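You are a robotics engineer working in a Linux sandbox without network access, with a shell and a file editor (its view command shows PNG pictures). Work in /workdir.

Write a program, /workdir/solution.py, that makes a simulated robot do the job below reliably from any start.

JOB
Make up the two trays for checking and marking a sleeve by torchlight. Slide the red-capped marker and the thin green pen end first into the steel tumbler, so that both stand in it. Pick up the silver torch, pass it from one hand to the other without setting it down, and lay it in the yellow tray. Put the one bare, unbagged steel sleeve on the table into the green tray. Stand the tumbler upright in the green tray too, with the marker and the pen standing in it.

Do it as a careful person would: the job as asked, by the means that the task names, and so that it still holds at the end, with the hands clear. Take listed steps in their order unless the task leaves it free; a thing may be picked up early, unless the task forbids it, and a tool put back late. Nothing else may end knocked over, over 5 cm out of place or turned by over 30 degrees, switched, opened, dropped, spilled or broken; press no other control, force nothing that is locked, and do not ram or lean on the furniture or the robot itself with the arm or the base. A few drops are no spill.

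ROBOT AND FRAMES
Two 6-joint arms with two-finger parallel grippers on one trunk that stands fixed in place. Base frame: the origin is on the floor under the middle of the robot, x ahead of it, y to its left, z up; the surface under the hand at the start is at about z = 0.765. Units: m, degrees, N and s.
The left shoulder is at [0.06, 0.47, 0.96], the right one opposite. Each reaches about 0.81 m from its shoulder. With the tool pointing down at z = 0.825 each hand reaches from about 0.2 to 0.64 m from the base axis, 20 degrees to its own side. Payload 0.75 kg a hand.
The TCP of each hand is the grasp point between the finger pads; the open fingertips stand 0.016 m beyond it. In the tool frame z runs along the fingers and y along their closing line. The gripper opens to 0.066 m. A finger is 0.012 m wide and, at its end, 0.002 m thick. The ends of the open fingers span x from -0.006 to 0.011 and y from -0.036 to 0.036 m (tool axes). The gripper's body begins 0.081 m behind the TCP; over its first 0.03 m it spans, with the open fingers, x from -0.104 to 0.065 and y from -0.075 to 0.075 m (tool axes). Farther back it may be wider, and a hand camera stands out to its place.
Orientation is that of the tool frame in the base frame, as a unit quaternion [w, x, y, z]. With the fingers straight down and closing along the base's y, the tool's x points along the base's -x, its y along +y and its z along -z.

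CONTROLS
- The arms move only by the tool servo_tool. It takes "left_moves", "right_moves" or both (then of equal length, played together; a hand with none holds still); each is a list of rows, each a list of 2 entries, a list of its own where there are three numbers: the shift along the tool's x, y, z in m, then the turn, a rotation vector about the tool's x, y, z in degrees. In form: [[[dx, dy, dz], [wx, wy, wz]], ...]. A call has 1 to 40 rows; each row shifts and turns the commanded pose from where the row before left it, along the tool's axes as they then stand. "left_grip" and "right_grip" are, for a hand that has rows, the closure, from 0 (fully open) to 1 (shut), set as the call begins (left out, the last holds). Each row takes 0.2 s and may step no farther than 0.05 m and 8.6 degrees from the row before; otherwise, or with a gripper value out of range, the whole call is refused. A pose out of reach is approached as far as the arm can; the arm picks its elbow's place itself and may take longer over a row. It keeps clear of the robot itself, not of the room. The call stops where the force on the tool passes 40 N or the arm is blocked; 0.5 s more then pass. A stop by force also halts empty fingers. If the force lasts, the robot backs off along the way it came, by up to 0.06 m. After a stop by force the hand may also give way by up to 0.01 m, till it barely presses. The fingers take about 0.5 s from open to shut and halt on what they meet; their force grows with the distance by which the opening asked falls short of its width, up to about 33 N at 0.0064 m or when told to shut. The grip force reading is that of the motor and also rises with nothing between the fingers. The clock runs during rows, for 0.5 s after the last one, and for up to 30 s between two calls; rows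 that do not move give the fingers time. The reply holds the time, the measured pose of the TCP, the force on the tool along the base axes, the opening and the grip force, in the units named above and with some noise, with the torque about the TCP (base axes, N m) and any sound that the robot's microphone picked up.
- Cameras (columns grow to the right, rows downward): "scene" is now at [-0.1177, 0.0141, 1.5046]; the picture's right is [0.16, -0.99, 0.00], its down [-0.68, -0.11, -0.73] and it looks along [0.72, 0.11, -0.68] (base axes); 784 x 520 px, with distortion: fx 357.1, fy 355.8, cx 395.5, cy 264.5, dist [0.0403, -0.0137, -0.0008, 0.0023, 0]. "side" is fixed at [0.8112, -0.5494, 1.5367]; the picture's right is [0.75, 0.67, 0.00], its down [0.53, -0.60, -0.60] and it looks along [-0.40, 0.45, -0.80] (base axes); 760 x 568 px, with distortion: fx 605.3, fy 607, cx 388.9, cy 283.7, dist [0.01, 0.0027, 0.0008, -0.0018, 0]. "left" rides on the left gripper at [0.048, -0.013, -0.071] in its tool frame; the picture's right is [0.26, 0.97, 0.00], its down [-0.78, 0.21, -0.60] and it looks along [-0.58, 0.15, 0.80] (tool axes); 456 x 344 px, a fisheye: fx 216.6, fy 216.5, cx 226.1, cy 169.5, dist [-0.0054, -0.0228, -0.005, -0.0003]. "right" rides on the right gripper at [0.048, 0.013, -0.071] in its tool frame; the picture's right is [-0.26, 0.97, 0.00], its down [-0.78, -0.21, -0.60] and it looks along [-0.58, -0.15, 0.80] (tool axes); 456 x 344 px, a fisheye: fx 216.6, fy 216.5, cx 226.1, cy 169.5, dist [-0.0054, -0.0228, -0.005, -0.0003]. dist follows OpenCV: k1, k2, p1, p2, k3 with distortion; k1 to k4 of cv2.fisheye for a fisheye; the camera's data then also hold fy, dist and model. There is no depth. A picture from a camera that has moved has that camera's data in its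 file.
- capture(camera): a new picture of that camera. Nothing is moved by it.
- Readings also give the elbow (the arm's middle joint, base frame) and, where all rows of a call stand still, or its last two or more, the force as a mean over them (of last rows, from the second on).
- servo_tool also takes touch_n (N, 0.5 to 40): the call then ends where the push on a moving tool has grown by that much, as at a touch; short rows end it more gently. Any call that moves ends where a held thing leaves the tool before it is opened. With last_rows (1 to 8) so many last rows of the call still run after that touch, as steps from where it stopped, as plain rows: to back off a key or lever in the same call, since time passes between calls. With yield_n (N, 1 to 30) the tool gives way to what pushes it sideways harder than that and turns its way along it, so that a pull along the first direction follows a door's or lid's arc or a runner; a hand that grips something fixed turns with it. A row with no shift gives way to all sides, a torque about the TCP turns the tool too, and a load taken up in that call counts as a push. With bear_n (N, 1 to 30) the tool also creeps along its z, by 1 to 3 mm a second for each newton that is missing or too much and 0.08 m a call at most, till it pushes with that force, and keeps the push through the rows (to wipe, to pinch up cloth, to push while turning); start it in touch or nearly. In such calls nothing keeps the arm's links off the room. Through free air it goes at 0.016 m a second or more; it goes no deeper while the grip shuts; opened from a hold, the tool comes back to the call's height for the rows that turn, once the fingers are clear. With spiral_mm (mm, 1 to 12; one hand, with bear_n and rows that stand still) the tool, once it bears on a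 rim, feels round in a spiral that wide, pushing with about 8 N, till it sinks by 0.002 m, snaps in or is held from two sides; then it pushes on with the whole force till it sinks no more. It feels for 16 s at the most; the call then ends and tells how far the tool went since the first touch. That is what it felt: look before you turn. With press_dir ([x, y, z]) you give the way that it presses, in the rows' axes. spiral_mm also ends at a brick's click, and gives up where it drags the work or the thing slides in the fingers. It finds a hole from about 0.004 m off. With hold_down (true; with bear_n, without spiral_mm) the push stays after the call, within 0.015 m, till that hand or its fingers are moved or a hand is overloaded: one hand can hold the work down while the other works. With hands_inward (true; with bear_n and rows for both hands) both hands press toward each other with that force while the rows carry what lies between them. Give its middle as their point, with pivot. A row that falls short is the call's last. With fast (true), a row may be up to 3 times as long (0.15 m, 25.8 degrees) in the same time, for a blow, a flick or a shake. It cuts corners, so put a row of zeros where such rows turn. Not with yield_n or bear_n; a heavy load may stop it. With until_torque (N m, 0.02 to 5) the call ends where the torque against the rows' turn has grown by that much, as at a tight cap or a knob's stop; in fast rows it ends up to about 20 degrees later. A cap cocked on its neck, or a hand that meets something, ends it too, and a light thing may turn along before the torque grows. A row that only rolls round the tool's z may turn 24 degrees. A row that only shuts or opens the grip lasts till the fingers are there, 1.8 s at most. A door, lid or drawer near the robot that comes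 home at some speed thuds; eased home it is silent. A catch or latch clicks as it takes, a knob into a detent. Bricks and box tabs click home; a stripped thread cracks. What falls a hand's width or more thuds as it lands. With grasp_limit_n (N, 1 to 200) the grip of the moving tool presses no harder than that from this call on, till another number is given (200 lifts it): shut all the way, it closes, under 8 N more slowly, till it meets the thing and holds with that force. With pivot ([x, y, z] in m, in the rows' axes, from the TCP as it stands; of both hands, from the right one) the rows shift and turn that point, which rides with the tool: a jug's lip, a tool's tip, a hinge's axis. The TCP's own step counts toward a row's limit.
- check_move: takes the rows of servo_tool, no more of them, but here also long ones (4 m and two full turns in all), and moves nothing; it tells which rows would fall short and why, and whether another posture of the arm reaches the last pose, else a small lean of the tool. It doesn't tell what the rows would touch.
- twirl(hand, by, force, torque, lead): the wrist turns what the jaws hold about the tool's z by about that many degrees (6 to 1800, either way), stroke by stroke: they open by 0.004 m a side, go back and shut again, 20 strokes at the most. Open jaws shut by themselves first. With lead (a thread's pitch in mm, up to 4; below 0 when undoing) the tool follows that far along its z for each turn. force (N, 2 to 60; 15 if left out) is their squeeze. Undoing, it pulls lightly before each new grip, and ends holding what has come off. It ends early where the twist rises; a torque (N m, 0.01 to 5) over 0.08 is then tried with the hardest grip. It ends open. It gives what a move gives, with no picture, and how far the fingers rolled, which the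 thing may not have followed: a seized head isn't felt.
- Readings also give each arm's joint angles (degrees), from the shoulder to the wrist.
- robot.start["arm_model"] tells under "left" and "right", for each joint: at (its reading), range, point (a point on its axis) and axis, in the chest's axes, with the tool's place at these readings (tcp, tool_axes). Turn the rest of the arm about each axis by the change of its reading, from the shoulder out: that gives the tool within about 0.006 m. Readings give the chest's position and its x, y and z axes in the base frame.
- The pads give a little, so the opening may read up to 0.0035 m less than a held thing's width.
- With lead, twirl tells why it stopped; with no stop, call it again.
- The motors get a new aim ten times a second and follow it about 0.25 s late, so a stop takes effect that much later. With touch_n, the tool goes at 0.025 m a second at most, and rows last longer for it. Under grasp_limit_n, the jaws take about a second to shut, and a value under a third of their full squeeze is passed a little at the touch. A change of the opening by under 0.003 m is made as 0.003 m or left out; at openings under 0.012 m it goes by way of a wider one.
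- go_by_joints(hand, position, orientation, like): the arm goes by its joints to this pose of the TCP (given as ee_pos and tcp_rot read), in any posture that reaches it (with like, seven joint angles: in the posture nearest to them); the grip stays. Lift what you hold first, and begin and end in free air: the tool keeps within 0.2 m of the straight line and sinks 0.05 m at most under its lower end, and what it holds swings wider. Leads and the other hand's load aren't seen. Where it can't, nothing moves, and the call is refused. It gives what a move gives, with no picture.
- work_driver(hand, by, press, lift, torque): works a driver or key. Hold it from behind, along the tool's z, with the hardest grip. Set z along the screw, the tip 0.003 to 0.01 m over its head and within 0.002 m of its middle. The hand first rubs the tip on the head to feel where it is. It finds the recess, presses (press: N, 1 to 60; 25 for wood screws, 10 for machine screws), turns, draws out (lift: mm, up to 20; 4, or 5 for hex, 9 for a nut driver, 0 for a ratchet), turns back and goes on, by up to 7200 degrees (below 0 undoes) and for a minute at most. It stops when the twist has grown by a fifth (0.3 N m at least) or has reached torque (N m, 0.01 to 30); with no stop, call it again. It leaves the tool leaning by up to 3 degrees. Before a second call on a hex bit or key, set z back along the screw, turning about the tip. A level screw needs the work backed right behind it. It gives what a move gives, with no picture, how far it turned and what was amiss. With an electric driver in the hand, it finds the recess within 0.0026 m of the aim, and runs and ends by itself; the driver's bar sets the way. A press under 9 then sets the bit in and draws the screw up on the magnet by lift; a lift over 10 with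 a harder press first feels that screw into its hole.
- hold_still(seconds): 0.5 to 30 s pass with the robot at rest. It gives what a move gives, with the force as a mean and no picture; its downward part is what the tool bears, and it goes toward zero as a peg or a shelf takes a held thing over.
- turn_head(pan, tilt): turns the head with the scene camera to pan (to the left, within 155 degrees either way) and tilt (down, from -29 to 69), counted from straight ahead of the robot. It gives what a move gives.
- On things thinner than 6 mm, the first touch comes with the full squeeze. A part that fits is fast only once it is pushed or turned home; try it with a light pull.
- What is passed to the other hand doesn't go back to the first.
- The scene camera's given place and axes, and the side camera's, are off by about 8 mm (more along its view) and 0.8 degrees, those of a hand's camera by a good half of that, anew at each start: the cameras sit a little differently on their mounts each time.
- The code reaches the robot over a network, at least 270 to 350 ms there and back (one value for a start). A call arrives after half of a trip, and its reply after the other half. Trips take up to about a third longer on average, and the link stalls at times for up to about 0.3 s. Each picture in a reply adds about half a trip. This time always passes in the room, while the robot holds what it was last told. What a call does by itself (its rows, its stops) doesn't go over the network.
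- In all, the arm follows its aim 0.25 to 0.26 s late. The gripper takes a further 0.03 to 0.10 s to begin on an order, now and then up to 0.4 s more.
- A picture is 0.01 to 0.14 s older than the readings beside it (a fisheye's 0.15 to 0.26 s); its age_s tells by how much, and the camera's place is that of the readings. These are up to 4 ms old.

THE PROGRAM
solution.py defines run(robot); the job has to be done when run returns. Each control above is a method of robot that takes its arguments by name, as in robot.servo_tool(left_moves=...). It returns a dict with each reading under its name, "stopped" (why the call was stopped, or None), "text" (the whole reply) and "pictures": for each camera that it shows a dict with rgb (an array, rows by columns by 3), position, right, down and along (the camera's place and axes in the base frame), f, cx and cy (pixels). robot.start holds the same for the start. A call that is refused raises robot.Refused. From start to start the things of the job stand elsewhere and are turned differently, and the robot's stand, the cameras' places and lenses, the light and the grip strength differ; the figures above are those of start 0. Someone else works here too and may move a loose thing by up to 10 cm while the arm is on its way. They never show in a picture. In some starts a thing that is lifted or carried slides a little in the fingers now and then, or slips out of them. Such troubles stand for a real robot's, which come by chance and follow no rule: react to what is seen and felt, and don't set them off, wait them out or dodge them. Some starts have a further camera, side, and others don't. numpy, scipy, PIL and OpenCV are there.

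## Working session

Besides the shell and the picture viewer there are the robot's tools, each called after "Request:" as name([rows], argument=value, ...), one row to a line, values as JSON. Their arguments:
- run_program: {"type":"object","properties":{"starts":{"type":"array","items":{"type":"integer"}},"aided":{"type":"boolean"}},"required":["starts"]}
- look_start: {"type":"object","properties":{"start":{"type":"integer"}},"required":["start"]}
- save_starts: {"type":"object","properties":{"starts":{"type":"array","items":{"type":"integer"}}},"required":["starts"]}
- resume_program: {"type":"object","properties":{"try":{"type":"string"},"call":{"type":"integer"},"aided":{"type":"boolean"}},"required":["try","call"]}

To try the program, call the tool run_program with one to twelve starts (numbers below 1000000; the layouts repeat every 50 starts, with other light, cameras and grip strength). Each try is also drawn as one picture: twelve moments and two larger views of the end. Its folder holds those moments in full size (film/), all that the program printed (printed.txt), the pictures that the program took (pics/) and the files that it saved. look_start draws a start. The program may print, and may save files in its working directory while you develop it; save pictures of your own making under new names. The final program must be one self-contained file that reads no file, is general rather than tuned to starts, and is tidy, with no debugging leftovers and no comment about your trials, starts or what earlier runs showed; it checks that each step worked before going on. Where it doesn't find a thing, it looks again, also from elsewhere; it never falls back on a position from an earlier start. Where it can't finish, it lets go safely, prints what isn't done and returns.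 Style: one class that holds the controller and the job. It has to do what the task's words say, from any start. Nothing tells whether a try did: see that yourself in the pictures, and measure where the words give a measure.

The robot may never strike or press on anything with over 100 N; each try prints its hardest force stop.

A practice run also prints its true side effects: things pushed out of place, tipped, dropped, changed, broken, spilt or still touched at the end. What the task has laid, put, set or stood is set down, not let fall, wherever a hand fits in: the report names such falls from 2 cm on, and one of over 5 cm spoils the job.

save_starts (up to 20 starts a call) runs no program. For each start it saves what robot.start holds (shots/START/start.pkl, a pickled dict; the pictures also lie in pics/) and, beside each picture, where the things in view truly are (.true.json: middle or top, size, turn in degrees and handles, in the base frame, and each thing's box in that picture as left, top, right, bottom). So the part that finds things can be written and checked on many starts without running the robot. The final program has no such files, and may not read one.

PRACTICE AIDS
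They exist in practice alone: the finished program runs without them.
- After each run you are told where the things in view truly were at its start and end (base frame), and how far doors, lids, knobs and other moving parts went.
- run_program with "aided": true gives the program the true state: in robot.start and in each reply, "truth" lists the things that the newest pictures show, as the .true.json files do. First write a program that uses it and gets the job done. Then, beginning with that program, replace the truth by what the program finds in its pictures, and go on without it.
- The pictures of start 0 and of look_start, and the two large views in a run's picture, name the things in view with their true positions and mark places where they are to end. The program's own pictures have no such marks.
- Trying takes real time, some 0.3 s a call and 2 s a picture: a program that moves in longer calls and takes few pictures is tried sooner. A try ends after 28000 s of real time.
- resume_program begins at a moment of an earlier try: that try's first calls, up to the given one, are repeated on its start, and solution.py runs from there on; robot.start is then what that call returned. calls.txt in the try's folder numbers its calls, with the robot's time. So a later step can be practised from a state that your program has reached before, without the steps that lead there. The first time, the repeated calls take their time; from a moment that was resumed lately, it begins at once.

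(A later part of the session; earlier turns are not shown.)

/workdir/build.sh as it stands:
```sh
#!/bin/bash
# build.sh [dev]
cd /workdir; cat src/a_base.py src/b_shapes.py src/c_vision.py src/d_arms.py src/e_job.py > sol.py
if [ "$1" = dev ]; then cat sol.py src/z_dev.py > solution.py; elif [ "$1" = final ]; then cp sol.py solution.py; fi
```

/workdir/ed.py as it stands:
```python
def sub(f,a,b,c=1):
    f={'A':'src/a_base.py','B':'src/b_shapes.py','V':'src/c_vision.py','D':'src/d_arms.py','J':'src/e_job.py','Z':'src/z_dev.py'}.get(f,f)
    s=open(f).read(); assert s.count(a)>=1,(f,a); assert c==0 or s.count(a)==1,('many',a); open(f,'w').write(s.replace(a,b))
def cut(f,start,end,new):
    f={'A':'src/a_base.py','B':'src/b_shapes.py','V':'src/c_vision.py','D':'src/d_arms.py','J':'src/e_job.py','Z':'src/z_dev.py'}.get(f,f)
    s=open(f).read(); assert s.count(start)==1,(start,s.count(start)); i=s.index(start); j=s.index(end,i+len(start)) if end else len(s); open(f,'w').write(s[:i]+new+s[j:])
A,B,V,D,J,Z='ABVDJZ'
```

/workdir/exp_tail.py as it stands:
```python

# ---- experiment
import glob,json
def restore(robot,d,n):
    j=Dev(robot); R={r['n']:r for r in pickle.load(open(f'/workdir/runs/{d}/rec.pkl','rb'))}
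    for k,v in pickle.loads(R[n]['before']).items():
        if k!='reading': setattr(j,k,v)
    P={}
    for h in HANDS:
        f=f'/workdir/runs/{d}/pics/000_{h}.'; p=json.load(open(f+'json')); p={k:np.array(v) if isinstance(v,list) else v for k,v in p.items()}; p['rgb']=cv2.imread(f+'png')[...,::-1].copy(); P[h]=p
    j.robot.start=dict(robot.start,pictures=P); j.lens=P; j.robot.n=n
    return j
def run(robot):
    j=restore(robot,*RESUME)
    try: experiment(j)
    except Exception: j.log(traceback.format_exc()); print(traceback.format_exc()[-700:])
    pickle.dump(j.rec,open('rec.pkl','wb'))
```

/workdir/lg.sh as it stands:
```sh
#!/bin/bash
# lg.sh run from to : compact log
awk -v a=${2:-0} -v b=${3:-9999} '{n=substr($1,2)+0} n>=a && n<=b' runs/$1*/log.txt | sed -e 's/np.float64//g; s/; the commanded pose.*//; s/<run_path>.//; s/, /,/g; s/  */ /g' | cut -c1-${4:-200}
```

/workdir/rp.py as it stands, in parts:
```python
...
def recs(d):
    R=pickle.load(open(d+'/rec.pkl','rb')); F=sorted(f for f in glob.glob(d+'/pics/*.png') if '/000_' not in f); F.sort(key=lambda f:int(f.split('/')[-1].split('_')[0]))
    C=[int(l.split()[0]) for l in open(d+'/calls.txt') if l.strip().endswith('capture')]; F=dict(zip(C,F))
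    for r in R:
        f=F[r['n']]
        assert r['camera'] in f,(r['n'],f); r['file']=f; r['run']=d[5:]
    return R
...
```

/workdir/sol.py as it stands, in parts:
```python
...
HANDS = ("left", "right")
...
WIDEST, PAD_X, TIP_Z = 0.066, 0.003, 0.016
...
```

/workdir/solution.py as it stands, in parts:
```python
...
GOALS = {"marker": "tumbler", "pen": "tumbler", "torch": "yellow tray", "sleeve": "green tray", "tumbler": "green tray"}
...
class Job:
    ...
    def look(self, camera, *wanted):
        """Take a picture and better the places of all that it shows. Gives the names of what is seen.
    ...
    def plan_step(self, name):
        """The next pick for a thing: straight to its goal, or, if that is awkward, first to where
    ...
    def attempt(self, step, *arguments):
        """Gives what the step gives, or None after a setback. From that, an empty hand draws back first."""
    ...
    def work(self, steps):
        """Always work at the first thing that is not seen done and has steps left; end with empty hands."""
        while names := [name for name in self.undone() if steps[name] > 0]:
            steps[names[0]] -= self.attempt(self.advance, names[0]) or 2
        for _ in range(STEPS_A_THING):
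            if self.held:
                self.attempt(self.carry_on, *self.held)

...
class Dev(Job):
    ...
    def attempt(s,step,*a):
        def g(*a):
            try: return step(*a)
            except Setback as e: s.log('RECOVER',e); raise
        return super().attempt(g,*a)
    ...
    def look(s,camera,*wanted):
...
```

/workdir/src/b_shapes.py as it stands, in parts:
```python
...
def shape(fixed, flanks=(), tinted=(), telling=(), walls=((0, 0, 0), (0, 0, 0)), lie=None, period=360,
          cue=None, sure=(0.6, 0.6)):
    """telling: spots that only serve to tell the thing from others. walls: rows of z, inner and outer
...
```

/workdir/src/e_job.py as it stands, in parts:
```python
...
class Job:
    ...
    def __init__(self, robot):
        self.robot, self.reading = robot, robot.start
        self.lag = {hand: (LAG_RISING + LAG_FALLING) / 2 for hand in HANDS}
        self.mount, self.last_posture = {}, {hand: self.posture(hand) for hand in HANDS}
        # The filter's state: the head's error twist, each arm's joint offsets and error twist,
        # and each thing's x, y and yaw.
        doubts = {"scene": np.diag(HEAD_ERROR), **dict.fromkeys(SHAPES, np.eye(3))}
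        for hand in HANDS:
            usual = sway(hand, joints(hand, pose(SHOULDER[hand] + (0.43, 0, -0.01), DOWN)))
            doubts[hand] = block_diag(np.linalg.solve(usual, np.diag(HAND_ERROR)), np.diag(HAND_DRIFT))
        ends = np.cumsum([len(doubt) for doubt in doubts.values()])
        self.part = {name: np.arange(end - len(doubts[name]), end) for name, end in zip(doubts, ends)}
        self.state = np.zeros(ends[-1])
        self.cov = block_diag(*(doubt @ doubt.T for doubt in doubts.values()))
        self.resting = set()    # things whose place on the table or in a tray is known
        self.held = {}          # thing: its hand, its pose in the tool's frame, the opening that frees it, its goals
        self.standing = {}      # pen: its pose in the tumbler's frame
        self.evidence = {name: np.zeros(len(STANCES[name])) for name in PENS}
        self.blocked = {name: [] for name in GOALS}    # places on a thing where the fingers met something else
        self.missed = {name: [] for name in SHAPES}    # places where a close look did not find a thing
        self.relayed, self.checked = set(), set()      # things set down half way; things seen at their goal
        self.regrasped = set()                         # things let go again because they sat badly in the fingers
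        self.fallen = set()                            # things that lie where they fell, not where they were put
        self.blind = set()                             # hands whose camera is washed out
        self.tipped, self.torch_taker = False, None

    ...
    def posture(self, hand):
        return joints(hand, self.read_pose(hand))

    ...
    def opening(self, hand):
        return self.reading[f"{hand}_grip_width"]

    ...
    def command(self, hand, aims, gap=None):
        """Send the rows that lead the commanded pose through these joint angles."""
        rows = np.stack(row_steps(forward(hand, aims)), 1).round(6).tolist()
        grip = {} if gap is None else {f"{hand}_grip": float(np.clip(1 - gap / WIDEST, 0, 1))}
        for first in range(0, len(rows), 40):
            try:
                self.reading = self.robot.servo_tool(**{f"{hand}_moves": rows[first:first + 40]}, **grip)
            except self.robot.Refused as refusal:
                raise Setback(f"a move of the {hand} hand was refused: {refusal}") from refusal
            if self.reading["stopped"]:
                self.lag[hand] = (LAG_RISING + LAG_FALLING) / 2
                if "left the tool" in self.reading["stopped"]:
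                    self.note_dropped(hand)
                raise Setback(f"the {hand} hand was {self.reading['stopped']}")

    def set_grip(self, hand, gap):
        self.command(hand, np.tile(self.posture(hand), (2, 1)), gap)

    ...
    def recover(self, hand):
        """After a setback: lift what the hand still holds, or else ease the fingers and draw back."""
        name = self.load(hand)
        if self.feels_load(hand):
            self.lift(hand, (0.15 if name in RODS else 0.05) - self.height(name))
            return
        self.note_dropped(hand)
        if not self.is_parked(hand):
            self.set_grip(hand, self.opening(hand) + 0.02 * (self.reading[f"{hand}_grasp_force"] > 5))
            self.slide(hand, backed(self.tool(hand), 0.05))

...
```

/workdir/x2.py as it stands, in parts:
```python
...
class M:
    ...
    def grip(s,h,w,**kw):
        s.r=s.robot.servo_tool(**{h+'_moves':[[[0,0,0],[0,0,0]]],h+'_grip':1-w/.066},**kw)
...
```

View /workdir/v/a.png

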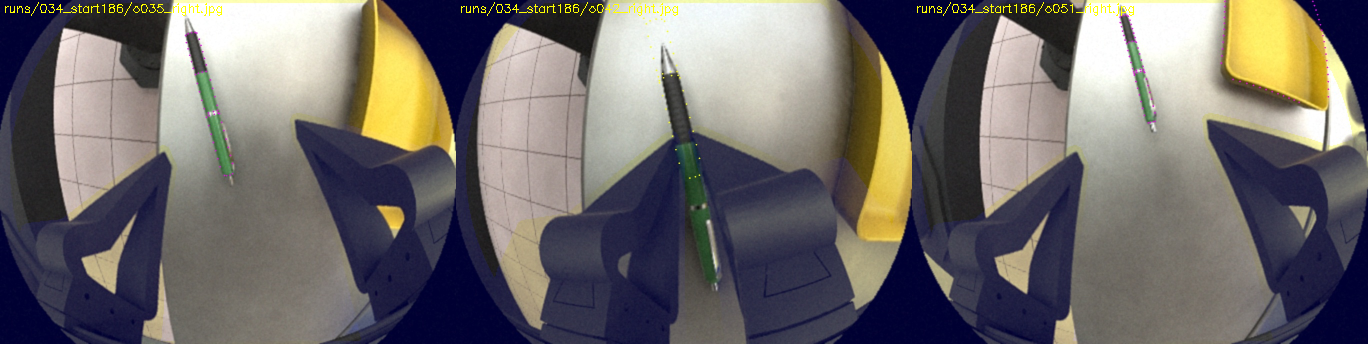

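```bash
cd /workdir; cat > p.py <<'EOF'
from ed import *
sub(J,'''        self.mount, self.last_posture = {}, {hand: self.posture(hand) for hand in HANDS}
''','''        self.ordered_gap = dict.fromkeys(HANDS, WIDEST)
        self.mount, self.last_posture = {}, {hand: self.posture(hand) for hand in HANDS}
''')
sub(J,'''        grip = {} if gap is None else {f"{hand}_grip": float(np.clip(1 - gap / WIDEST, 0, 1))}
''','''        grip = {}
        if gap is not None:
            self.ordered_gap[hand], grip[f"{hand}_grip"] = gap, float(np.clip(1 - gap / WIDEST, 0, 1))
''')
sub(J,'''            self.set_grip(hand, self.opening(hand) + 0.02 * (self.reading[f"{hand}_grasp_force"] > 5))
''','''            pinching = self.opening(hand) > self.ordered_gap[hand] + 0.003 or self.reading[f"{hand}_grasp_force"] > 5
            self.set_grip(hand, self.opening(hand) + 0.02 * pinching)
''')
EOF
python p.py; ./build.sh dev; awk 'length>120' src/[a-e]*.py; grep -l "passed its limit" runs/0[23]*/log.txt; grep -h "grip right 0 ->\|grip left 0 ->" runs/03[0-4]*/log.txt | awk '{print $NF}' | tr -d ']' | sort -g | tail -8 | tr '\n' ' '; echo; grep -h -B1 "grip right 0 ->\|grip left 0 ->" runs/03[0-4]*/log.txt | grep pressed | sed 's/.*F \[//; s/\].*//' | awk -F', ' '{print $3}' | sort -g | tail -12 | tr '\n' ' '
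```

```text
runs/023_start79/log.txt
runs/024_start105/log.txt
runs/024_start107/log.txt
runs/025_start79/log.txt
runs/028_start139/log.txt
runs/034_start186/log.txt
10.7 10.7 10.8 10.9 11.0 11.1 11.3 11.4 
10.8 10.8 10.9 11.0 11.1 11.3 11.3 11.7 12.0 12.1 13.5 13.9 
```

```bash
cd /workdir; cat > exp1.py <<'EOF'

RESUME=('034_start186',47)
def experiment(j):
    j.look("scene","pen","tumbler")
    j.attempt(j.pick,j.plan_step("pen"))
    j.work({**dict.fromkeys(GOALS, 0),'pen':20})
    print(j.checked, j.fallen)
EOF
./build.sh dev; cat exp_tail.py exp1.py >> solution.py
```

```text
(no output)
```

Request:
resume_program(try="034_start186", call=46, aided=true)

```text
start 186: the program ran to its end; ended at 240 s after 56 calls; force stops 0; side effects: none; picture: runs/035_start186/film.png
truly, at the start (base frame, m): marker pen middle [0.42, -0.16, 0.774], turned 90.0 degrees; tumbler top [0.49, -0.003, 0.769], turned -86.0 degrees; pen middle [0.345, -0.24, 0.77], turned 110.0 degrees; torch middle [0.36, 0.177, 0.787], turned 93.0 degrees; yellow sample tray top [0.512, -0.223, 0.767], turned 86.0 degrees; bare steel sleeve middle [0.391, -0.005, 0.782], turned 152.0 degrees; green bore-ok tray top [0.553, 0.204, 0.767], turned -93.0 degrees; steel tumbler middle [0.49, -0.003, 0.814], turned -86.0 degrees; yellow sample tray middle [0.512, -0.223, 0.782], turned 86.0 degrees; green bore-ok tray middle [0.553, 0.204, 0.782], turned -93.0 degrees
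truly, at the end (base frame, m): marker pen middle [0.491, -0.016, 0.836], turned 65.0 degrees; tumbler top [0.491, -0.003, 0.769], turned -86.0 degrees; pen middle [0.475, 0.006, 0.836], turned -17.0 degrees; torch middle [0.36, 0.177, 0.787], turned 93.0 degrees; yellow sample tray top [0.512, -0.223, 0.767], turned 86.0 degrees; bare steel sleeve middle [0.391, -0.005, 0.782], turned 152.0 degrees; green bore-ok tray top [0.553, 0.204, 0.767], turned -93.0 degrees; steel tumbler middle [0.491, -0.003, 0.814], turned -86.0 degrees; green bore-ok tray middle [0.553, 0.204, 0.782], turned -93.0 degrees; lid middle [0.5, -0.72, 1.013], turned 90.0 degrees; yellow sample tray middle [0.512, -0.223, 0.782], turned 86.0 degrees; green water bottle middle [0.5, -0.72, 0.891], turned 90.0 degrees; bagged steel sleeve middle [0.715, 0.26, 0.785], turned 130.0 degrees
{'marker', 'pen'} set()
```

```bash
cd /workdir; ./build.sh dev
```

```text
(no output)
```

Request:
run_program(starts=[214,215,216,217,218,219,220,221,222,223,224,225], aided=true)

```text
start 214: the program ran to its end; ended at 389 s after 161 calls; force stops 0; side effects: none; picture: runs/036_start214/film.png
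truly, at the start (base frame, m): marker pen middle [0.438, -0.156, 0.774], turned -124.0 degrees; tumbler top [0.579, 0.012, 0.769], turned -41.0 degrees; pen middle [0.335, -0.187, 0.77], turned -96.0 degrees; torch middle [0.411, 0.2, 0.787], turned 61.0 degrees; yellow sample tray top [0.57, -0.2, 0.767], turned 90.0 degrees; bare steel sleeve middle [0.358, 0.046, 0.782], turned 33.0 degrees; green bore-ok tray top [0.56, 0.22, 0.767], turned 90.0 degrees; steel tumbler middle [0.579, 0.012, 0.814], turned -41.0 degrees; green bore-ok tray middle [0.56, 0.22, 0.782], turned 90.0 degrees; bagged steel sleeve middle [0.715, 0.26, 0.785], turned 130.0 degrees; milky bag middle [0.716, 0.278, 0.767]; milky bag middle [0.719, 0.268, 0.766]; yellow sample tray middle [0.57, -0.2, 0.782], turned 90.0 degrees
truly, at the end (base frame, m): marker pen middle [0.573, 0.248, 0.839], turned -66.0 degrees; tumbler top [0.562, 0.257, 0.773], turned -80.0 degrees; pen middle [0.567, 0.237, 0.843], turned 105.0 degrees; torch middle [0.587, -0.209, 0.787], turned 91.0 degrees; yellow sample tray top [0.569, -0.208, 0.767], turned 89.0 degrees; bare steel sleeve middle [0.564, 0.179, 0.786], turned 107.0 degrees; green bore-ok tray top [0.56, 0.22, 0.767], turned 90.0 degrees; steel tumbler middle [0.562, 0.257, 0.818], turned -80.0 degrees; lid middle [0.5, -0.72, 1.013], turned 90.0 degrees; green water bottle middle [0.5, -0.72, 0.891], turned 90.0 degrees
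Setback: the left hand does not see the tumbler and the green tray as it expects.
Done: both trays are made up.

start 215: the program ran to its end; ended at 398 s after 164 calls; force stops 0; side effects: none; picture: runs/036_start215/film.png
truly, at the start (base frame, m): marker pen middle [0.477, -0.143, 0.774], turned 81.0 degrees; tumbler top [0.582, 0.041, 0.769], turned -79.0 degrees; pen middle [0.336, -0.073, 0.77], turned 125.0 degrees; torch middle [0.387, 0.24, 0.787], turned -8.0 degrees; yellow sample tray top [0.57, -0.15, 0.767], turned 90.0 degrees; bare steel sleeve middle [0.374, 0.073, 0.782], turned 139.0 degrees; green bore-ok tray top [0.553, 0.216, 0.767], turned -89.0 degrees; steel tumbler middle [0.582, 0.041, 0.814], turned -79.0 degrees; yellow sample tray middle [0.57, -0.15, 0.782], turned 90.0 degrees; green bore-ok tray middle [0.553, 0.216, 0.782], turned -89.0 degrees
truly, at the end (base frame, m): marker pen middle [0.57, 0.249, 0.841], turned 168.0 degrees; tumbler top [0.556, 0.259, 0.773], turned -95.0 degrees; pen middle [0.567, 0.278, 0.843], turned 69.0 degrees; torch middle [0.576, -0.162, 0.786], turned 87.0 degrees; yellow sample tray top [0.564, -0.16, 0.767], turned 89.0 degrees; bare steel sleeve middle [0.556, 0.172, 0.786], turned 98.0 degrees; green bore-ok tray top [0.553, 0.216, 0.767], turned -89.0 degrees; steel tumbler middle [0.556, 0.259, 0.818], turned -95.0 degrees; lid middle [0.5, -0.67, 1.013], turned 90.0 degrees; green water bottle middle [0.5, -0.67, 0.891], turned 90.0 degrees
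Setback: the right hand closed to 0.000 m on the marker.
Done: both trays are made up.

start 216: the program ran to its end; ended at 454 s after 179 calls; force stops 0; side effects: none; picture: runs/036_start216/film.png
truly, at the start (base frame, m): marker pen middle [0.402, -0.109, 0.774], turned -175.0 degrees; tumbler top [0.594, 0.021, 0.769], turned -117.0 degrees; pen middle [0.379, -0.212, 0.77], turned 97.0 degrees; torch middle [0.357, 0.137, 0.787], turned -144.0 degrees; yellow sample tray top [0.559, -0.229, 0.767], turned -88.0 degrees; bare steel sleeve middle [0.413, -0.025, 0.782], turned -46.0 degrees; green bore-ok tray top [0.56, 0.22, 0.767], turned 90.0 degrees; steel tumbler middle [0.594, 0.021, 0.814], turned -117.0 degrees; yellow sample tray middle [0.559, -0.229, 0.782], turned -88.0 degrees; green bore-ok tray middle [0.56, 0.22, 0.782], turned 90.0 degrees; bagged steel sleeve middle [0.714, -0.189, 0.783], turned -172.0 degrees; bagged steel sleeve middle [0.713, -0.265, 0.783], turned 112.0 degrees; bagged steel sleeve middle [0.74, -0.115, 0.783], turned -70.0 degrees; bagged steel sleeve middle [0.703, -0.345, 0.783], turned 34.0 degrees; bagged steel sleeve middle [0.778, -0.226, 0.783], turned -92.0 degrees; bagged steel sleeve middle [0.69, -0.425, 0.783], turned 53.0 degrees
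truly, at the end (base frame, m): marker pen middle [0.57, 0.248, 0.837], turned 19.0 degrees; tumbler top [0.557, 0.252, 0.773], turned 177.0 degrees; pen middle [0.545, 0.252, 0.836], turned 27.0 degrees; torch middle [0.566, -0.242, 0.787], turned 94.0 degrees; yellow sample tray top [0.558, -0.239, 0.767], turned -89.0 degrees; bare steel sleeve middle [0.567, 0.178, 0.786], turned -9.0 degrees; green bore-ok tray top [0.56, 0.22, 0.767], turned 90.0 degrees; steel tumbler middle [0.557, 0.252, 0.818], turned 177.0 degrees; lid middle [0.5, -0.72, 1.013], turned 90.0 degrees; green water bottle middle [0.5, -0.72, 0.891], turned 90.0 degrees
Setback: the left hand does not see the tumbler and the green tray as it expects.
Done: both trays are made up.

start 217: the program ran to its end; ended at 401 s after 167 calls; force stops 0; side effects: none; picture: runs/036_start217/film.png
truly, at the start (base frame, m): marker pen middle [0.422, -0.266, 0.774], turned -104.0 degrees; tumbler top [0.576, 0.059, 0.769], turned -108.0 degrees; pen middle [0.322, -0.18, 0.77], turned -72.0 degrees; torch middle [0.402, 0.212, 0.787], turned 78.0 degrees; yellow sample tray top [0.535, -0.178, 0.767], turned 83.0 degrees; bare steel sleeve middle [0.364, -0.01, 0.782], turned -36.0 degrees; green bore-ok tray top [0.55, 0.24, 0.767], turned 83.0 degrees; steel tumbler middle [0.576, 0.059, 0.814], turned -108.0 degrees; yellow sample tray middle [0.535, -0.178, 0.782], turned 83.0 degrees; green bore-ok tray middle [0.55, 0.24, 0.782], turned 83.0 degrees
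truly, at the end (base frame, m): marker pen middle [0.565, 0.274, 0.84], turned 118.0 degrees; tumbler top [0.56, 0.282, 0.773], turned -62.0 degrees; pen middle [0.549, 0.277, 0.836], turned 63.0 degrees; torch middle [0.542, -0.161, 0.787], turned 86.0 degrees; yellow sample tray top [0.534, -0.165, 0.767], turned 84.0 degrees; bare steel sleeve middle [0.549, 0.197, 0.786], turned 4.0 degrees; green bore-ok tray top [0.55, 0.24, 0.767], turned 83.0 degrees; steel tumbler middle [0.56, 0.282, 0.818], turned -62.0 degrees; green water bottle middle [0.5, -0.72, 0.891], turned 90.0 degrees
Setback: the right hand was stopped in row 7 (right hand): the held thing left the tool; the commanded pose is now the measured one.
Done: both trays are made up.

start 218: the program ran to its end; ended at 365 s after 149 calls; force stops 0; side effects: none; picture: runs/036_start218/film.png
truly, at the start (base frame, m): marker pen middle [0.46, -0.189, 0.774], turned -101.0 degrees; tumbler top [0.601, 0.035, 0.769], turned 13.0 degrees; pen middle [0.345, -0.098, 0.77], turned 60.0 degrees; torch middle [0.431, 0.198, 0.787], turned -111.0 degrees; yellow sample tray top [0.57, -0.2, 0.767], turned 90.0 degrees; bare steel sleeve middle [0.397, 0.033, 0.782], turned -27.0 degrees; green bore-ok tray top [0.56, 0.22, 0.767], turned 90.0 degrees; steel tumbler middle [0.601, 0.035, 0.814], turned 13.0 degrees; yellow sample tray middle [0.57, -0.2, 0.782], turned 90.0 degrees; green bore-ok tray middle [0.56, 0.22, 0.782], turned 90.0 degrees; bagged steel sleeve middle [0.713, -0.189, 0.783], turned -172.0 degrees
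truly, at the end (base frame, m): marker pen middle [0.565, 0.244, 0.84], turned -46.0 degrees; tumbler top [0.56, 0.262, 0.773], turned -10.0 degrees; pen middle [0.578, 0.25, 0.843], turned -39.0 degrees; torch middle [0.569, -0.208, 0.786], turned 87.0 degrees; yellow sample tray top [0.57, -0.207, 0.767], turned 90.0 degrees; bare steel sleeve middle [0.562, 0.177, 0.786], turned 35.0 degrees; green bore-ok tray top [0.56, 0.22, 0.767], turned 90.0 degrees; steel tumbler middle [0.56, 0.262, 0.818], turned -10.0 degrees; lid middle [0.5, -0.72, 1.013], turned 90.0 degrees; green water bottle middle [0.5, -0.72, 0.891], turned 90.0 degrees
Done: both trays are made up.

start 219: the program ran to its end; ended at 909 s after 410 calls; force stops 0; side effects: tumbler tipped; tumbler was dropped, not set down; picture: runs/036_start219/film.png
truly, at the start (base frame, m): marker pen middle [0.456, -0.135, 0.774], turned 97.0 degrees; tumbler top [0.544, -0.031, 0.769], turned 110.0 degrees; pen middle [0.403, -0.233, 0.77], turned -81.0 degrees; torch middle [0.438, 0.229, 0.787], turned 64.0 degrees; yellow sample tray top [0.62, -0.2, 0.767], turned 90.0 degrees; bare steel sleeve middle [0.41, 0.034, 0.782], turned 163.0 degrees; green bore-ok tray top [0.588, 0.174, 0.767], turned 103.0 degrees; steel tumbler middle [0.544, -0.031, 0.814], turned 110.0 degrees
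truly, at the end (base frame, m): marker pen middle [0.393, 0.046, 0.779], turned 35.0 degrees; tumbler top [0.456, 0.083, 0.793], turned 123.0 degrees; pen middle [0.38, 0.002, 0.778], turned 53.0 degrees; torch middle [0.648, -0.21, 0.787], turned 93.0 degrees; yellow sample tray top [0.62, -0.206, 0.767], turned 89.0 degrees; bare steel sleeve middle [0.589, 0.216, 0.786], turned -162.0 degrees; green bore-ok tray top [0.588, 0.174, 0.767], turned 103.0 degrees; steel tumbler middle [0.42, 0.057, 0.797], turned 123.0 degrees; green water bottle middle [0.55, -0.72, 0.891], turned 90.0 degrees
Setback: the right hand was stopped in row 7 (right hand): the held thing left the tool; the commanded pose is now the measured one.
Setback: the right hand was stopped in row 8 (right hand): the held thing left the tool; the commanded pose is now the measured one.
Setback: the pen does not sit in the right hand as planned.
Setback: the left hand was stopped in row 6 (left hand): the held thing left the tool; the commanded pose is now the measured one.
Setback: the left hand closed to 0.000 m on the tumbler.
Setback: the tumbler is not where it was.
Setback: the tumbler is not where it was.
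Setback: the tumbler is not where it was.
Setback: the tumbler is not where it was.
Not done: the marker is not seen in the tumbler.
Not done: the pen is not seen in the tumbler.
Not done: the tumbler is not seen in the green tray.

start 220: the program ran to its end; ended at 422 s after 176 calls; force stops 0; side effects: none; picture: runs/036_start220/film.png
truly, at the start (base frame, m): marker pen middle [0.396, -0.182, 0.774], turned 89.0 degrees; tumbler top [0.602, -0.015, 0.769], turned -155.0 degrees; pen middle [0.461, -0.207, 0.77], turned -112.0 degrees; torch middle [0.385, 0.225, 0.787], turned -56.0 degrees; yellow sample tray top [0.57, -0.2, 0.767], turned 90.0 degrees; bare steel sleeve middle [0.426, -0.002, 0.782], turned -173.0 degrees; green bore-ok tray top [0.56, 0.22, 0.767], turned 90.0 degrees; steel tumbler middle [0.602, -0.015, 0.814], turned -155.0 degrees; yellow sample tray middle [0.57, -0.2, 0.782], turned 90.0 degrees; green bore-ok tray middle [0.56, 0.22, 0.782], turned 90.0 degrees
truly, at the end (base frame, m): marker pen middle [0.573, 0.261, 0.838], turned 11.0 degrees; tumbler top [0.564, 0.258, 0.773], turned -30.0 degrees; pen middle [0.579, 0.247, 0.837], turned 11.0 degrees; torch middle [0.573, -0.208, 0.787], turned 94.0 degrees; yellow sample tray top [0.573, -0.203, 0.767], turned 90.0 degrees; bare steel sleeve middle [0.564, 0.179, 0.786], turned -135.0 degrees; green bore-ok tray top [0.56, 0.22, 0.767], turned 90.0 degrees; steel tumbler middle [0.564, 0.258, 0.818], turned -30.0 degrees; green water bottle middle [0.5, -0.72, 0.891], turned 90.0 degrees
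Done: both trays are made up.

start 221: the program ran to its end; ended at 606 s after 239 calls; force stops 0; side effects: none; picture: runs/036_start221/film.png
truly, at the start (base frame, m): marker pen middle [0.362, -0.234, 0.774], turned -88.0 degrees; tumbler top [0.636, -0.065, 0.769], turned 0.0 degrees; pen middle [0.519, -0.27, 0.77], turned 84.0 degrees; torch middle [0.422, 0.101, 0.787], turned 102.0 degrees; yellow sample tray top [0.62, -0.25, 0.767], turned 90.0 degrees; bare steel sleeve middle [0.48, -0.123, 0.782], turned -7.0 degrees; green bore-ok tray top [0.604, 0.119, 0.767], turned -87.0 degrees; steel tumbler middle [0.636, -0.065, 0.814], turned 0.0 degrees; yellow sample tray middle [0.62, -0.25, 0.782], turned 90.0 degrees; green bore-ok tray middle [0.604, 0.119, 0.782], turned -87.0 degrees; bagged steel sleeve middle [0.763, -0.239, 0.783], turned -172.0 degrees; bagged steel sleeve middle [0.763, -0.315, 0.783], turned 112.0 degrees; bagged steel sleeve middle [0.753, -0.395, 0.783], turned 34.0 degrees
truly, at the end (base frame, m): marker pen middle [0.605, 0.085, 0.837], turned 89.0 degrees; tumbler top [0.607, 0.074, 0.773], turned -101.0 degrees; pen middle [0.623, 0.075, 0.836], turned 132.0 degrees; torch middle [0.64, -0.258, 0.787], turned 92.0 degrees; yellow sample tray top [0.62, -0.253, 0.767], turned 90.0 degrees; bare steel sleeve middle [0.605, 0.16, 0.786], turned 112.0 degrees; green bore-ok tray top [0.604, 0.119, 0.767], turned -87.0 degrees; steel tumbler middle [0.607, 0.074, 0.818], turned -101.0 degrees; lid middle [0.55, -0.77, 1.013], turned 90.0 degrees
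Setback: the right hand closed to 0.014 m on the tumbler.
Setback: the tumbler is not seen in the fingers.
Setback: the left hand finds no way to set the tumbler down.
Done: both trays are made up.

start 222: the program ran to its end; ended at 372 s after 151 calls; force stops 0; side effects: none; picture: runs/036_start222/film.png
truly, at the start (base frame, m): marker pen middle [0.395, -0.073, 0.774], turned 168.0 degrees; tumbler top [0.568, 0.001, 0.769], turned -122.0 degrees; pen middle [0.359, -0.188, 0.77], turned -85.0 degrees; torch middle [0.384, 0.193, 0.787], turned 47.0 degrees; yellow sample tray top [0.571, -0.217, 0.767], turned 88.0 degrees; bare steel sleeve middle [0.335, 0.039, 0.782], turned -52.0 degrees; green bore-ok tray top [0.545, 0.233, 0.767], turned 83.0 degrees; steel tumbler middle [0.568, 0.001, 0.814], turned -122.0 degrees; green bore-ok tray middle [0.545, 0.233, 0.782], turned 83.0 degrees; yellow sample tray middle [0.571, -0.217, 0.782], turned 88.0 degrees
truly, at the end (base frame, m): marker pen middle [0.554, 0.297, 0.84], turned 132.0 degrees; tumbler top [0.554, 0.28, 0.773], turned -18.0 degrees; pen middle [0.564, 0.276, 0.835], turned 165.0 degrees; torch middle [0.574, -0.228, 0.786], turned 84.0 degrees; yellow sample tray top [0.571, -0.227, 0.767], turned 88.0 degrees; bare steel sleeve middle [0.542, 0.192, 0.786], turned 34.0 degrees; green bore-ok tray top [0.545, 0.233, 0.767], turned 83.0 degrees; steel tumbler middle [0.554, 0.28, 0.818], turned -18.0 degrees; green water bottle middle [0.5, -0.72, 0.891], turned 90.0 degrees
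Done: both trays are made up.

start 223: the program ran to its end; ended at 485 s after 198 calls; force stops 0; side effects: none; picture: runs/036_start223/film.png
truly, at the start (base frame, m): marker pen middle [0.325, -0.197, 0.774], turned -79.0 degrees; tumbler top [0.583, -0.041, 0.769], turned 175.0 degrees; pen middle [0.464, -0.172, 0.77], turned -80.0 degrees; torch middle [0.403, 0.207, 0.787], turned 46.0 degrees; yellow sample tray top [0.57, -0.2, 0.767], turned 90.0 degrees; bare steel sleeve middle [0.406, -0.013, 0.782], turned 68.0 degrees; green bore-ok tray top [0.56, 0.22, 0.767], turned 90.0 degrees; steel tumbler middle [0.583, -0.041, 0.814], turned 175.0 degrees; yellow sample tray middle [0.57, -0.2, 0.782], turned 90.0 degrees; green bore-ok tray middle [0.56, 0.22, 0.782], turned 90.0 degrees; bagged steel sleeve middle [0.713, -0.189, 0.783], turned -172.0 degrees
truly, at the end (base frame, m): marker pen middle [0.56, 0.242, 0.84], turned -155.0 degrees; tumbler top [0.563, 0.259, 0.773], turned -144.0 degrees; pen middle [0.554, 0.254, 0.835], turned 31.0 degrees; torch middle [0.576, -0.208, 0.786], turned 87.0 degrees; yellow sample tray top [0.57, -0.205, 0.767], turned 90.0 degrees; bare steel sleeve middle [0.567, 0.177, 0.786], turned 109.0 degrees; green bore-ok tray top [0.56, 0.22, 0.767], turned 90.0 degrees; steel tumbler middle [0.563, 0.259, 0.818], turned -144.0 degrees; lid middle [0.5, -0.72, 1.013], turned 90.0 degrees; green water bottle middle [0.5, -0.72, 0.891], turned 90.0 degrees
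Setback: the right hand closed to 0.013 m on the tumbler.
Done: both trays are made up.

start 224: the program ran to its end; ended at 401 s after 166 calls; force stops 0; side effects: none; picture: runs/036_start224/film.png
truly, at the start (base frame, m): marker pen middle [0.507, -0.216, 0.774], turned 71.0 degrees; tumbler top [0.603, 0.03, 0.769], turned 98.0 degrees; pen middle [0.359, -0.24, 0.77], turned -88.0 degrees; torch middle [0.406, 0.191, 0.787], turned 115.0 degrees; yellow sample tray top [0.62, -0.2, 0.767], turned 90.0 degrees; bare steel sleeve middle [0.439, -0.022, 0.782], turned -68.0 degrees; green bore-ok tray top [0.599, 0.193, 0.767], turned -101.0 degrees; steel tumbler middle [0.603, 0.03, 0.814], turned 98.0 degrees; yellow sample tray middle [0.62, -0.2, 0.782], turned 90.0 degrees; green bore-ok tray middle [0.599, 0.193, 0.782], turned -101.0 degrees; bagged steel sleeve middle [0.764, -0.189, 0.783], turned -172.0 degrees; bagged steel sleeve middle [0.763, -0.265, 0.783], turned 112.0 degrees; bagged steel sleeve middle [0.753, -0.345, 0.783], turned 34.0 degrees; bagged steel sleeve middle [0.74, -0.425, 0.783], turned 53.0 degrees; bagged steel sleeve middle [0.79, -0.115, 0.783], turned -70.0 degrees
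truly, at the end (base frame, m): marker pen middle [0.6, 0.236, 0.841], turned -24.0 degrees; tumbler top [0.613, 0.235, 0.773], turned 89.0 degrees; pen middle [0.609, 0.224, 0.835], turned 55.0 degrees; torch middle [0.64, -0.208, 0.787], turned 94.0 degrees; yellow sample tray top [0.618, -0.203, 0.767], turned 90.0 degrees; bare steel sleeve middle [0.594, 0.152, 0.786], turned -26.0 degrees; green bore-ok tray top [0.599, 0.193, 0.767], turned -102.0 degrees; steel tumbler middle [0.613, 0.235, 0.818], turned 89.0 degrees; green water bottle middle [0.55, -0.72, 0.891], turned 90.0 degrees
Setback: the right hand was stopped in row 8 (right hand): the held thing left the tool; the commanded pose is now the measured one.
Done: both trays are made up.

start 225: the program ran to its end; ended at 527 s after 238 calls; force stops 0; side effects: none; picture: runs/036_start225/film.png
truly, at the start (base frame, m): marker pen middle [0.465, 0.072, 0.774], turned 96.0 degrees; tumbler top [0.648, 0.148, 0.769], turned -58.0 degrees; pen middle [0.361, -0.001, 0.77], turned 83.0 degrees; torch middle [0.413, 0.298, 0.787], turned 50.0 degrees; yellow sample tray top [0.528, -0.119, 0.767], turned 101.0 degrees; bare steel sleeve middle [0.338, 0.132, 0.782], turned -37.0 degrees; green bore-ok tray top [0.56, 0.32, 0.767], turned 90.0 degrees; steel tumbler middle [0.648, 0.148, 0.814], turned -58.0 degrees; yellow sample tray middle [0.528, -0.119, 0.782], turned 101.0 degrees; green bore-ok tray middle [0.56, 0.32, 0.782], turned 90.0 degrees; bagged steel sleeve middle [0.713, -0.089, 0.783], turned -172.0 degrees; bagged steel sleeve middle [0.713, -0.165, 0.783], turned 112.0 degrees; bagged steel sleeve middle [0.715, 0.36, 0.785], turned 130.0 degrees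; bagged steel sleeve middle [0.74, -0.015, 0.783], turned -70.0 degrees; bagged steel sleeve middle [0.703, -0.245, 0.783], turned 34.0 degrees; milky bag middle [0.716, 0.378, 0.767]
truly, at the end (base frame, m): marker pen middle [0.559, 0.342, 0.84], turned -97.0 degrees; tumbler top [0.563, 0.359, 0.773], turned -73.0 degrees; pen middle [0.55, 0.36, 0.835], turned -169.0 degrees; torch middle [0.537, -0.126, 0.786], turned 96.0 degrees; yellow sample tray top [0.529, -0.124, 0.767], turned 101.0 degrees; bare steel sleeve middle [0.563, 0.278, 0.786], turned 7.0 degrees; green bore-ok tray top [0.56, 0.32, 0.767], turned 90.0 degrees; steel tumbler middle [0.563, 0.359, 0.818], turned -73.0 degrees; lid middle [0.5, -0.62, 1.013], turned 90.0 degrees; green water bottle middle [0.5, -0.62, 0.891], turned 90.0 degrees; green bore-ok tray middle [0.56, 0.32, 0.782], turned 90.0 degrees
Setback: the left hand closed to 0.011 m on the tumbler.
Not done: the pen is not seen in the tumbler.
```

```bash
cd /workdir; grep -n "RECOVER\|=====" runs/036_start219/log.txt | cut -c1-110 | tail -12; N=$(grep "RECOVER the left hand was stopped in row 6" runs/036_start219/log.txt | sed 's/\[//; s/\].*//'); ./lg.sh 036_start219 $((N-3)) $((N+38)) 175 | grep -v " yellow tray\| green tray \|\] torch\|\] sleeve\|\] marker\|\] pen\|grip left 0.066\|travel left .0.28" | head -64
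```

```text
186:[78] RECOVER the pen does not sit in the right hand as planned
258:[110] ===== torch 449 40 253.2
355:[149] ===== sleeve 583 49 347.3
420:[174] ===== tumbler 669 59 399.4
467:[189] RECOVER the left hand was stopped in row 6 (left hand): the held thing left the tool; the commanded 
519:[208] RECOVER the left hand closed to 0.000 m on the tumbler
548:[217] RECOVER the tumbler is not where it was
585:[226] RECOVER the tumbler is not where it was
661:[249] RECOVER the tumbler is not where it was
726:[269] RECOVER the tumbler is not where it was
853:[313] ===== marker 1283 140 698.3
972:[360] ===== pen 1460 170 801.5
[186] slide left [0.571,-0.002,0.903] err [-0.4,2.9,-14.3] [1.1,0.6,-0.1] q [-44.0,52.0,49.0,11.0,42.0,-24.0] F [0.8,-1.4,-10.0] w 0.0068 33.1
[187] slide left [0.571,-0.002,0.903] err [-0.9,-0.8,-1.6] [0.2,0.6,0.0] q [-45.0,52.0,48.0,10.0,44.0,-24.0] F [-0.2,0.5,-10.6] w 0.0068 33.1
[188] LOOK left () d [1.9,-5.4,9.8] e [-3.1,-2.1,-1.0]
[188] tumbler ok [(0.71,0.33,3.5),(0.63,0.32,1.5),(0.58,0.5,3.1),(0.18,0.49,1.6)] est-true [4.1,4.0,9.2] tilt 1 held [60.1,-21.1,53.7] axis [-0.677,-0.118,-0.726]
[189] travel left [0.567,0.088,0.901] err [-1.6,-54.3,17.0] [0.7,4.1,-26.6] q [-46.0,47.0,52.0,23.0,50.0,-46.0] F [4.0,-3.6,0.8] w 0.0 25.4
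[189] RECOVER the left hand was stopped in row 6 (left hand): the held thing left the tool
[190] grip left 0.02 -> 0.0201 0.1 F [2.1,-0.2,0.2]
[191] slide left [0.536,0.045,0.957] err [-0.5,-0.2,-8.0] [-0.1,0.8,-0.1] q [-47.0,39.0,61.0,24.0,50.0,-48.0] F [18.9,-19.9,-0.7] w 0.0201 0.0
[194] LOOK scene ('tumbler','green tray') d [-10.7,-2.6,7.7] e [0.1,-0.9,0.2]
[194] tumbler ok [(0.26,1.0,2.4),(0.37,1.0,2.7),(0.37,1.0,0.8),(0.37,1.0,0.3)] est-true [-33.7,12.6,15.5] tilt 84
[195] travel left [0.494,0.095,0.979] err [1.0,1.2,-9.1] [0.1,1.0,0.2] q [-38.0,26.0,76.0,-11.0,52.0,9.0] F [-15.2,12.6,-2.8] w 0.066 0.1
[196] LOOK left ('tumbler',) d [6.6,-1.3,7.0] e [-3.0,-2.6,0.2]
[196] tumbler MISS [(0.09,1.0,3.4),(0.23,0.96,0.5),(0.17,1.0,0.3),(0.1,0.49,0.8)] est-true [-34.1,12.7,15.5] tilt 84
[197] travel left [0.454,0.015,1.019] err [0.6,1.6,-1.2] [0.1,0.2,-0.1] q [-49.0,30.0,61.0,-2.0,62.0,-6.0] F [-15.6,18.3,-7.1] w 0.066 0.0
[198] LOOK left ('tumbler',) d [2.6,-5.2,5.1] e [-3.1,-2.0,-0.6]
[198] tumbler ok [(0.38,1.0,3.7)] est-true [-24.8,16.2,15.5] tilt 84
[199] travel left [0.517,0.102,0.947] err [-0.3,-0.7,-2.3] [0.4,0.2,0.1] q [-39.0,29.0,76.0,1.0,47.0,-12.0] F [17.0,-14.2,-0.1] w 0.066 0.0
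[200] LOOK left ('tumbler',) d [5.4,-2.6,6.0] e [-3.0,-2.4,-0.5]
[200] tumbler MISS [(0.12,1.0,4.0),(0.25,1.0,0.3),(0.24,0.92,0.3),(0.11,0.75,0.3)] est-true [-24.1,16.3,15.5] tilt 84
[201] travel left [0.477,0.022,0.987] err [1.7,-0.1,3.5] [-0.3,-0.5,-0.2] q [-49.0,33.0,61.0,8.0,58.0,-24.0] F [-15.8,18.6,-5.6] w 0.066 0.2
[202] LOOK left ('tumbler',) d [3.0,-4.8,4.5] e [-3.4,-1.9,-0.9]
[202] tumbler ok [(0.37,1.0,1.8)] est-true [-22.8,15.3,15.5] tilt 84
[203] grip left 0.026 -> 0.026 0.1 F [-5.9,8.6,-0.7]
[204] travel left [0.517,0.063,0.911] err [0.9,-1.9,5.9] [-0.6,-0.6,-0.1] q [-43.0,36.0,70.0,4.0,45.0,-17.0] F [-0.6,-0.2,4.5] w 0.026 0.1
[205] slide left [0.532,0.052,0.881] err [-0.3,1.8,-5.9] [0.5,0.4,-0.2] q [-42.0,42.0,66.0,4.0,44.0,-17.0] F [-17.5,16.2,0.4] w 0.026 0.2
[206] slide left [0.546,0.04,0.852] err [-0.2,1.0,1.9] [0.4,-0.1,-0.0] q [-42.0,48.0,60.0,4.0,44.0,-17.0] F [-17.9,17.3,2.2] w 0.026 0.0
[207] pressed left [0.546,0.04,0.852] err [-0.2,0.7,1.9] [0.3,-0.2,-0.0] q [-42.0,48.0,60.0,5.0,44.0,-17.0] F [-6.5,6.1,3.0] w 0.026 0.1
[208] grip left 0 -> 0.0 25.6 F [-2.0,2.3,3.2]
[208] RECOVER the left hand closed to 0.000 m on the tumbler
[209] grip left 0.02 -> 0.0201 0.1 F [-9.6,7.8,0.9]
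[210] slide left [0.525,0.057,0.896] err [-3.6,0.3,-5.7] [0.5,0.9,0.1] q [-43.0,39.0,68.0,5.0,45.0,-18.0] F [18.1,-16.7,-3.6] w 0.0201 0.1
[213] LOOK scene ('tumbler','green tray') d [-10.3,-3.2,7.8] e [-0.0,-0.9,0.3]
[213] tumbler ok [(0.34,1.0,2.2),(0.38,1.0,0.8),(0.37,1.0,4.2),(0.38,1.0,0.3)] est-true [-34.4,12.1,15.5] tilt 84
[214] travel left [0.473,0.087,0.979] err [-0.5,0.1,-8.8] [0.2,1.0,0.0] q [-44.0,23.0,80.0,4.0,49.0,-19.0] F [-13.1,13.3,-2.0] w 0.066 0.1
[215] LOOK left ('tumbler',) d [3.9,-3.7,5.8] e [-3.4,-2.1,-0.6]
[215] tumbler MISS [(0.14,1.0,1.6),(0.24,1.0,2.7),(0.23,1.0,0.4),(0.15,0.92,0.4)] est-true [-34.6,12.1,15.5] tilt 84
[216] travel left [0.433,0.007,1.019] err [-0.5,-0.3,0.3] [-0.4,0.2,0.2] q [-54.0,29.0,62.0,11.0,62.0,-31.0] F [-12.8,19.0,-5.7] w 0.066 0.2
[217] LOOK left ('tumbler',) d [1.6,-5.9,6.1] e [-3.7,-1.5,-1.1]
[217] tumbler MISS [(0.34,1.0,2.6),(0.32,1.0,0.5),(0.3,1.0,2.6),(0.09,0.9,0.6)] est-true [-34.4,12.0,15.5] tilt 84
[217] RECOVER the tumbler is not where it was
[219] slide left [0.41,0.022,1.063] err [0.4,1.3,-4.8] [0.7,0.1,0.2] q [-55.0,23.0,64.0,11.0,67.0,-31.0] F [13.6,-19.4,3.9] w 0.066 0.0
[221] LOOK scene ('tumbler','green tray') d [-10.3,-3.3,7.6] e [-0.0,-0.9,0.3]
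[221] tumbler MISS [(0.3,1.0,0.3),(0.34,1.0,0.9),(0.29,1.0,2.4),(0.14,0.55,0.4)] 
[222] LOOK scene ('tumbler',) d [-10.5,-3.2,7.2] e [-0.0,-0.9,0.3]
[222] tumbler ok [(0.27,1.0,0.8),(0.35,1.0,0.8),(0.28,1.0,0.2),(0.35,1.0,0.2)] est-true [126.7,-387.9,15.5] tilt 84
[222] plan_pick left tumbler middle of the table None
[222] plan_pick right tumbler middle of the table (3.41,'gap',0.026,'z',[0.36,-0.09,-0.93],'x',[-0.93,-0.05,-0.36])
[222] plan_pick right tumbler middle of the table (3.41,'gap',0.026,'z',[0.36,-0.09,-0.93],'x',[-0.93,-0.05,-0.36])
[223] travel right [0.625,-0.343,0.989] err [4.0,1.7,-15.2] [0.2,1.9,-0.4] q [16.0,36.0,56.0,-10.0,72.0,19.0] F [-20.5,-6.5,-3.7] w 0.066 0.1
[224] LOOK right ('tumbler',) d [4.7,2.1,2.2] e [-1.8,-1.1,2.9]
[224] tumbler MISS [(0.23,1.0,3.9),(0.25,0.78,0.5),(0.24,0.74,0.8),(0.19,0.73,0.5)] est-true [126.3,-388.0,15.5] tilt 84
[225] travel right [0.625,-0.463,0.989] err [1.1,-0.1,-3.1] [0.0,0.1,0.4] q [2.0,28.0,67.0,-6.0,66.0,5.0] F [24.5,0.8,2.9] w 0.066 0.1
[226] LOOK right ('tumbler',) d [4.7,1.5,2.1] e [-2.1,-0.8,2.9]
[226] tumbler MISS [(0.12,1.0,3.2),(0.23,0.66,0.6),(0.23,0.95,0.7),(0.18,1.0,0.6)] est-true [126.3,-388.0,15.5] tilt 84
[226] RECOVER the tumbler is not where it was
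[227] grip right 0.066 -> 0.066 0.1 F [20.1,1.2,2.3]
```

```bash
cd /workdir; python - <<'EOF'
import cv2,numpy as np
d='runs/036_start219/'
def z(f,x0,y0,x1,y1,h=420):
    im=cv2.imread(d+f)[y0:y1,x0:x1]; return cv2.resize(im,(int(im.shape[1]*h/im.shape[0]),h),interpolation=cv2.INTER_CUBIC)
cv2.imwrite('v/a.png',np.hstack([z('o194_scene.jpg',620,380,940,620),z('o198_left.jpg',150,0,760,500)]))
EOF
grep -n "sure\|sought" src/b_shapes.py src/c_vision.py | cut -c1-160; python - <<'EOF'
from rp import *
for r in recs('runs/036_start219'):
    if r['n'] in (194,198,213,221,222): print(r['n'],{k:(t['centre'],t['yaw'],t.get('tilt')) for k,t in r['truth'].items() if k in('tumbler','pen','marker')})
EOF
```

```text
src/b_shapes.py:59:          cue=None, sure=(0.6, 0.6)):
src/b_shapes.py:63:    sure: the agreements from which on it counts as seen, at its known place and in a search."""
src/b_shapes.py:70:    sought = Record(**marked, spots=np.reshape([*tinted, *telling], (-1, 5)), sure=sure[1])
src/b_shapes.py:71:    return Record(**marked, spots=np.reshape(tinted, (-1, 5)), sure=sure[0], sought=sought, walls=walls, skin=skin)
src/b_shapes.py:86:    form = shape(fixed, tinted=tinted, walls=walls, period=180, cue=(tint, 0.03), sure=(0.45, 0.5))
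src/b_shapes.py:117:        sure=(0.4, 0.42)),
src/b_shapes.py:123:        walls=TUMBLER_WALLS, period=0, cue=(BUSY, 0.045), sure=(0.35, 0.4)),
src/b_shapes.py:135:        lie=(0.0187, 3 * DEG), cue=(BUSY, 0.012), sure=(0.25, 0.2)),
src/b_shapes.py:142:        sure=(0.35, 0.25)),
src/b_shapes.py:151:        lie=(0.005, 0.0), cue=(GREEN, 0.015), sure=(0.3, 0.33)),
src/b_shapes.py:156:    walls=TUMBLER_WALLS, lie=(0.0268, 5.9 * DEG), cue=(BUSY, 0.04), sure=(0.45, 0.57))
src/c_vision.py:132:def measure_edges(view, form, at, reach):
src/c_vision.py:172:        points, across, offset, weight = measure_edges(view, form, now, aside)
194 {'marker': ([0.533, -0.03, 0.78], 51.0, 126), 'pen': ([0.496, -0.058, 0.774], 54.0, 175), 'tumbler': ([0.548, -0.002, 0.798], 138.0, 84)}
198 {'marker': ([0.533, -0.03, 0.78], 51.0, 126), 'pen': ([0.496, -0.058, 0.774], 54.0, 175), 'tumbler': ([0.548, -0.002, 0.798], 138.0, 84)}
213 {'marker': ([0.533, -0.03, 0.78], 51.0, 126), 'pen': ([0.496, -0.058, 0.774], 54.0, 175), 'tumbler': ([0.548, -0.002, 0.798], 138.0, 84)}
221 {'marker': ([0.533, -0.03, 0.78], 51.0, 126), 'pen': ([0.496, -0.058, 0.774], 54.0, 175), 'tumbler': ([0.548, -0.002, 0.798], 138.0, 84)}
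222 {'marker': ([0.533, -0.03, 0.78], 51.0, 126), 'pen': ([0.496, -0.058, 0.774], 54.0, 175), 'tumbler': ([0.548, -0.002, 0.798], 138.0, 84)}
```

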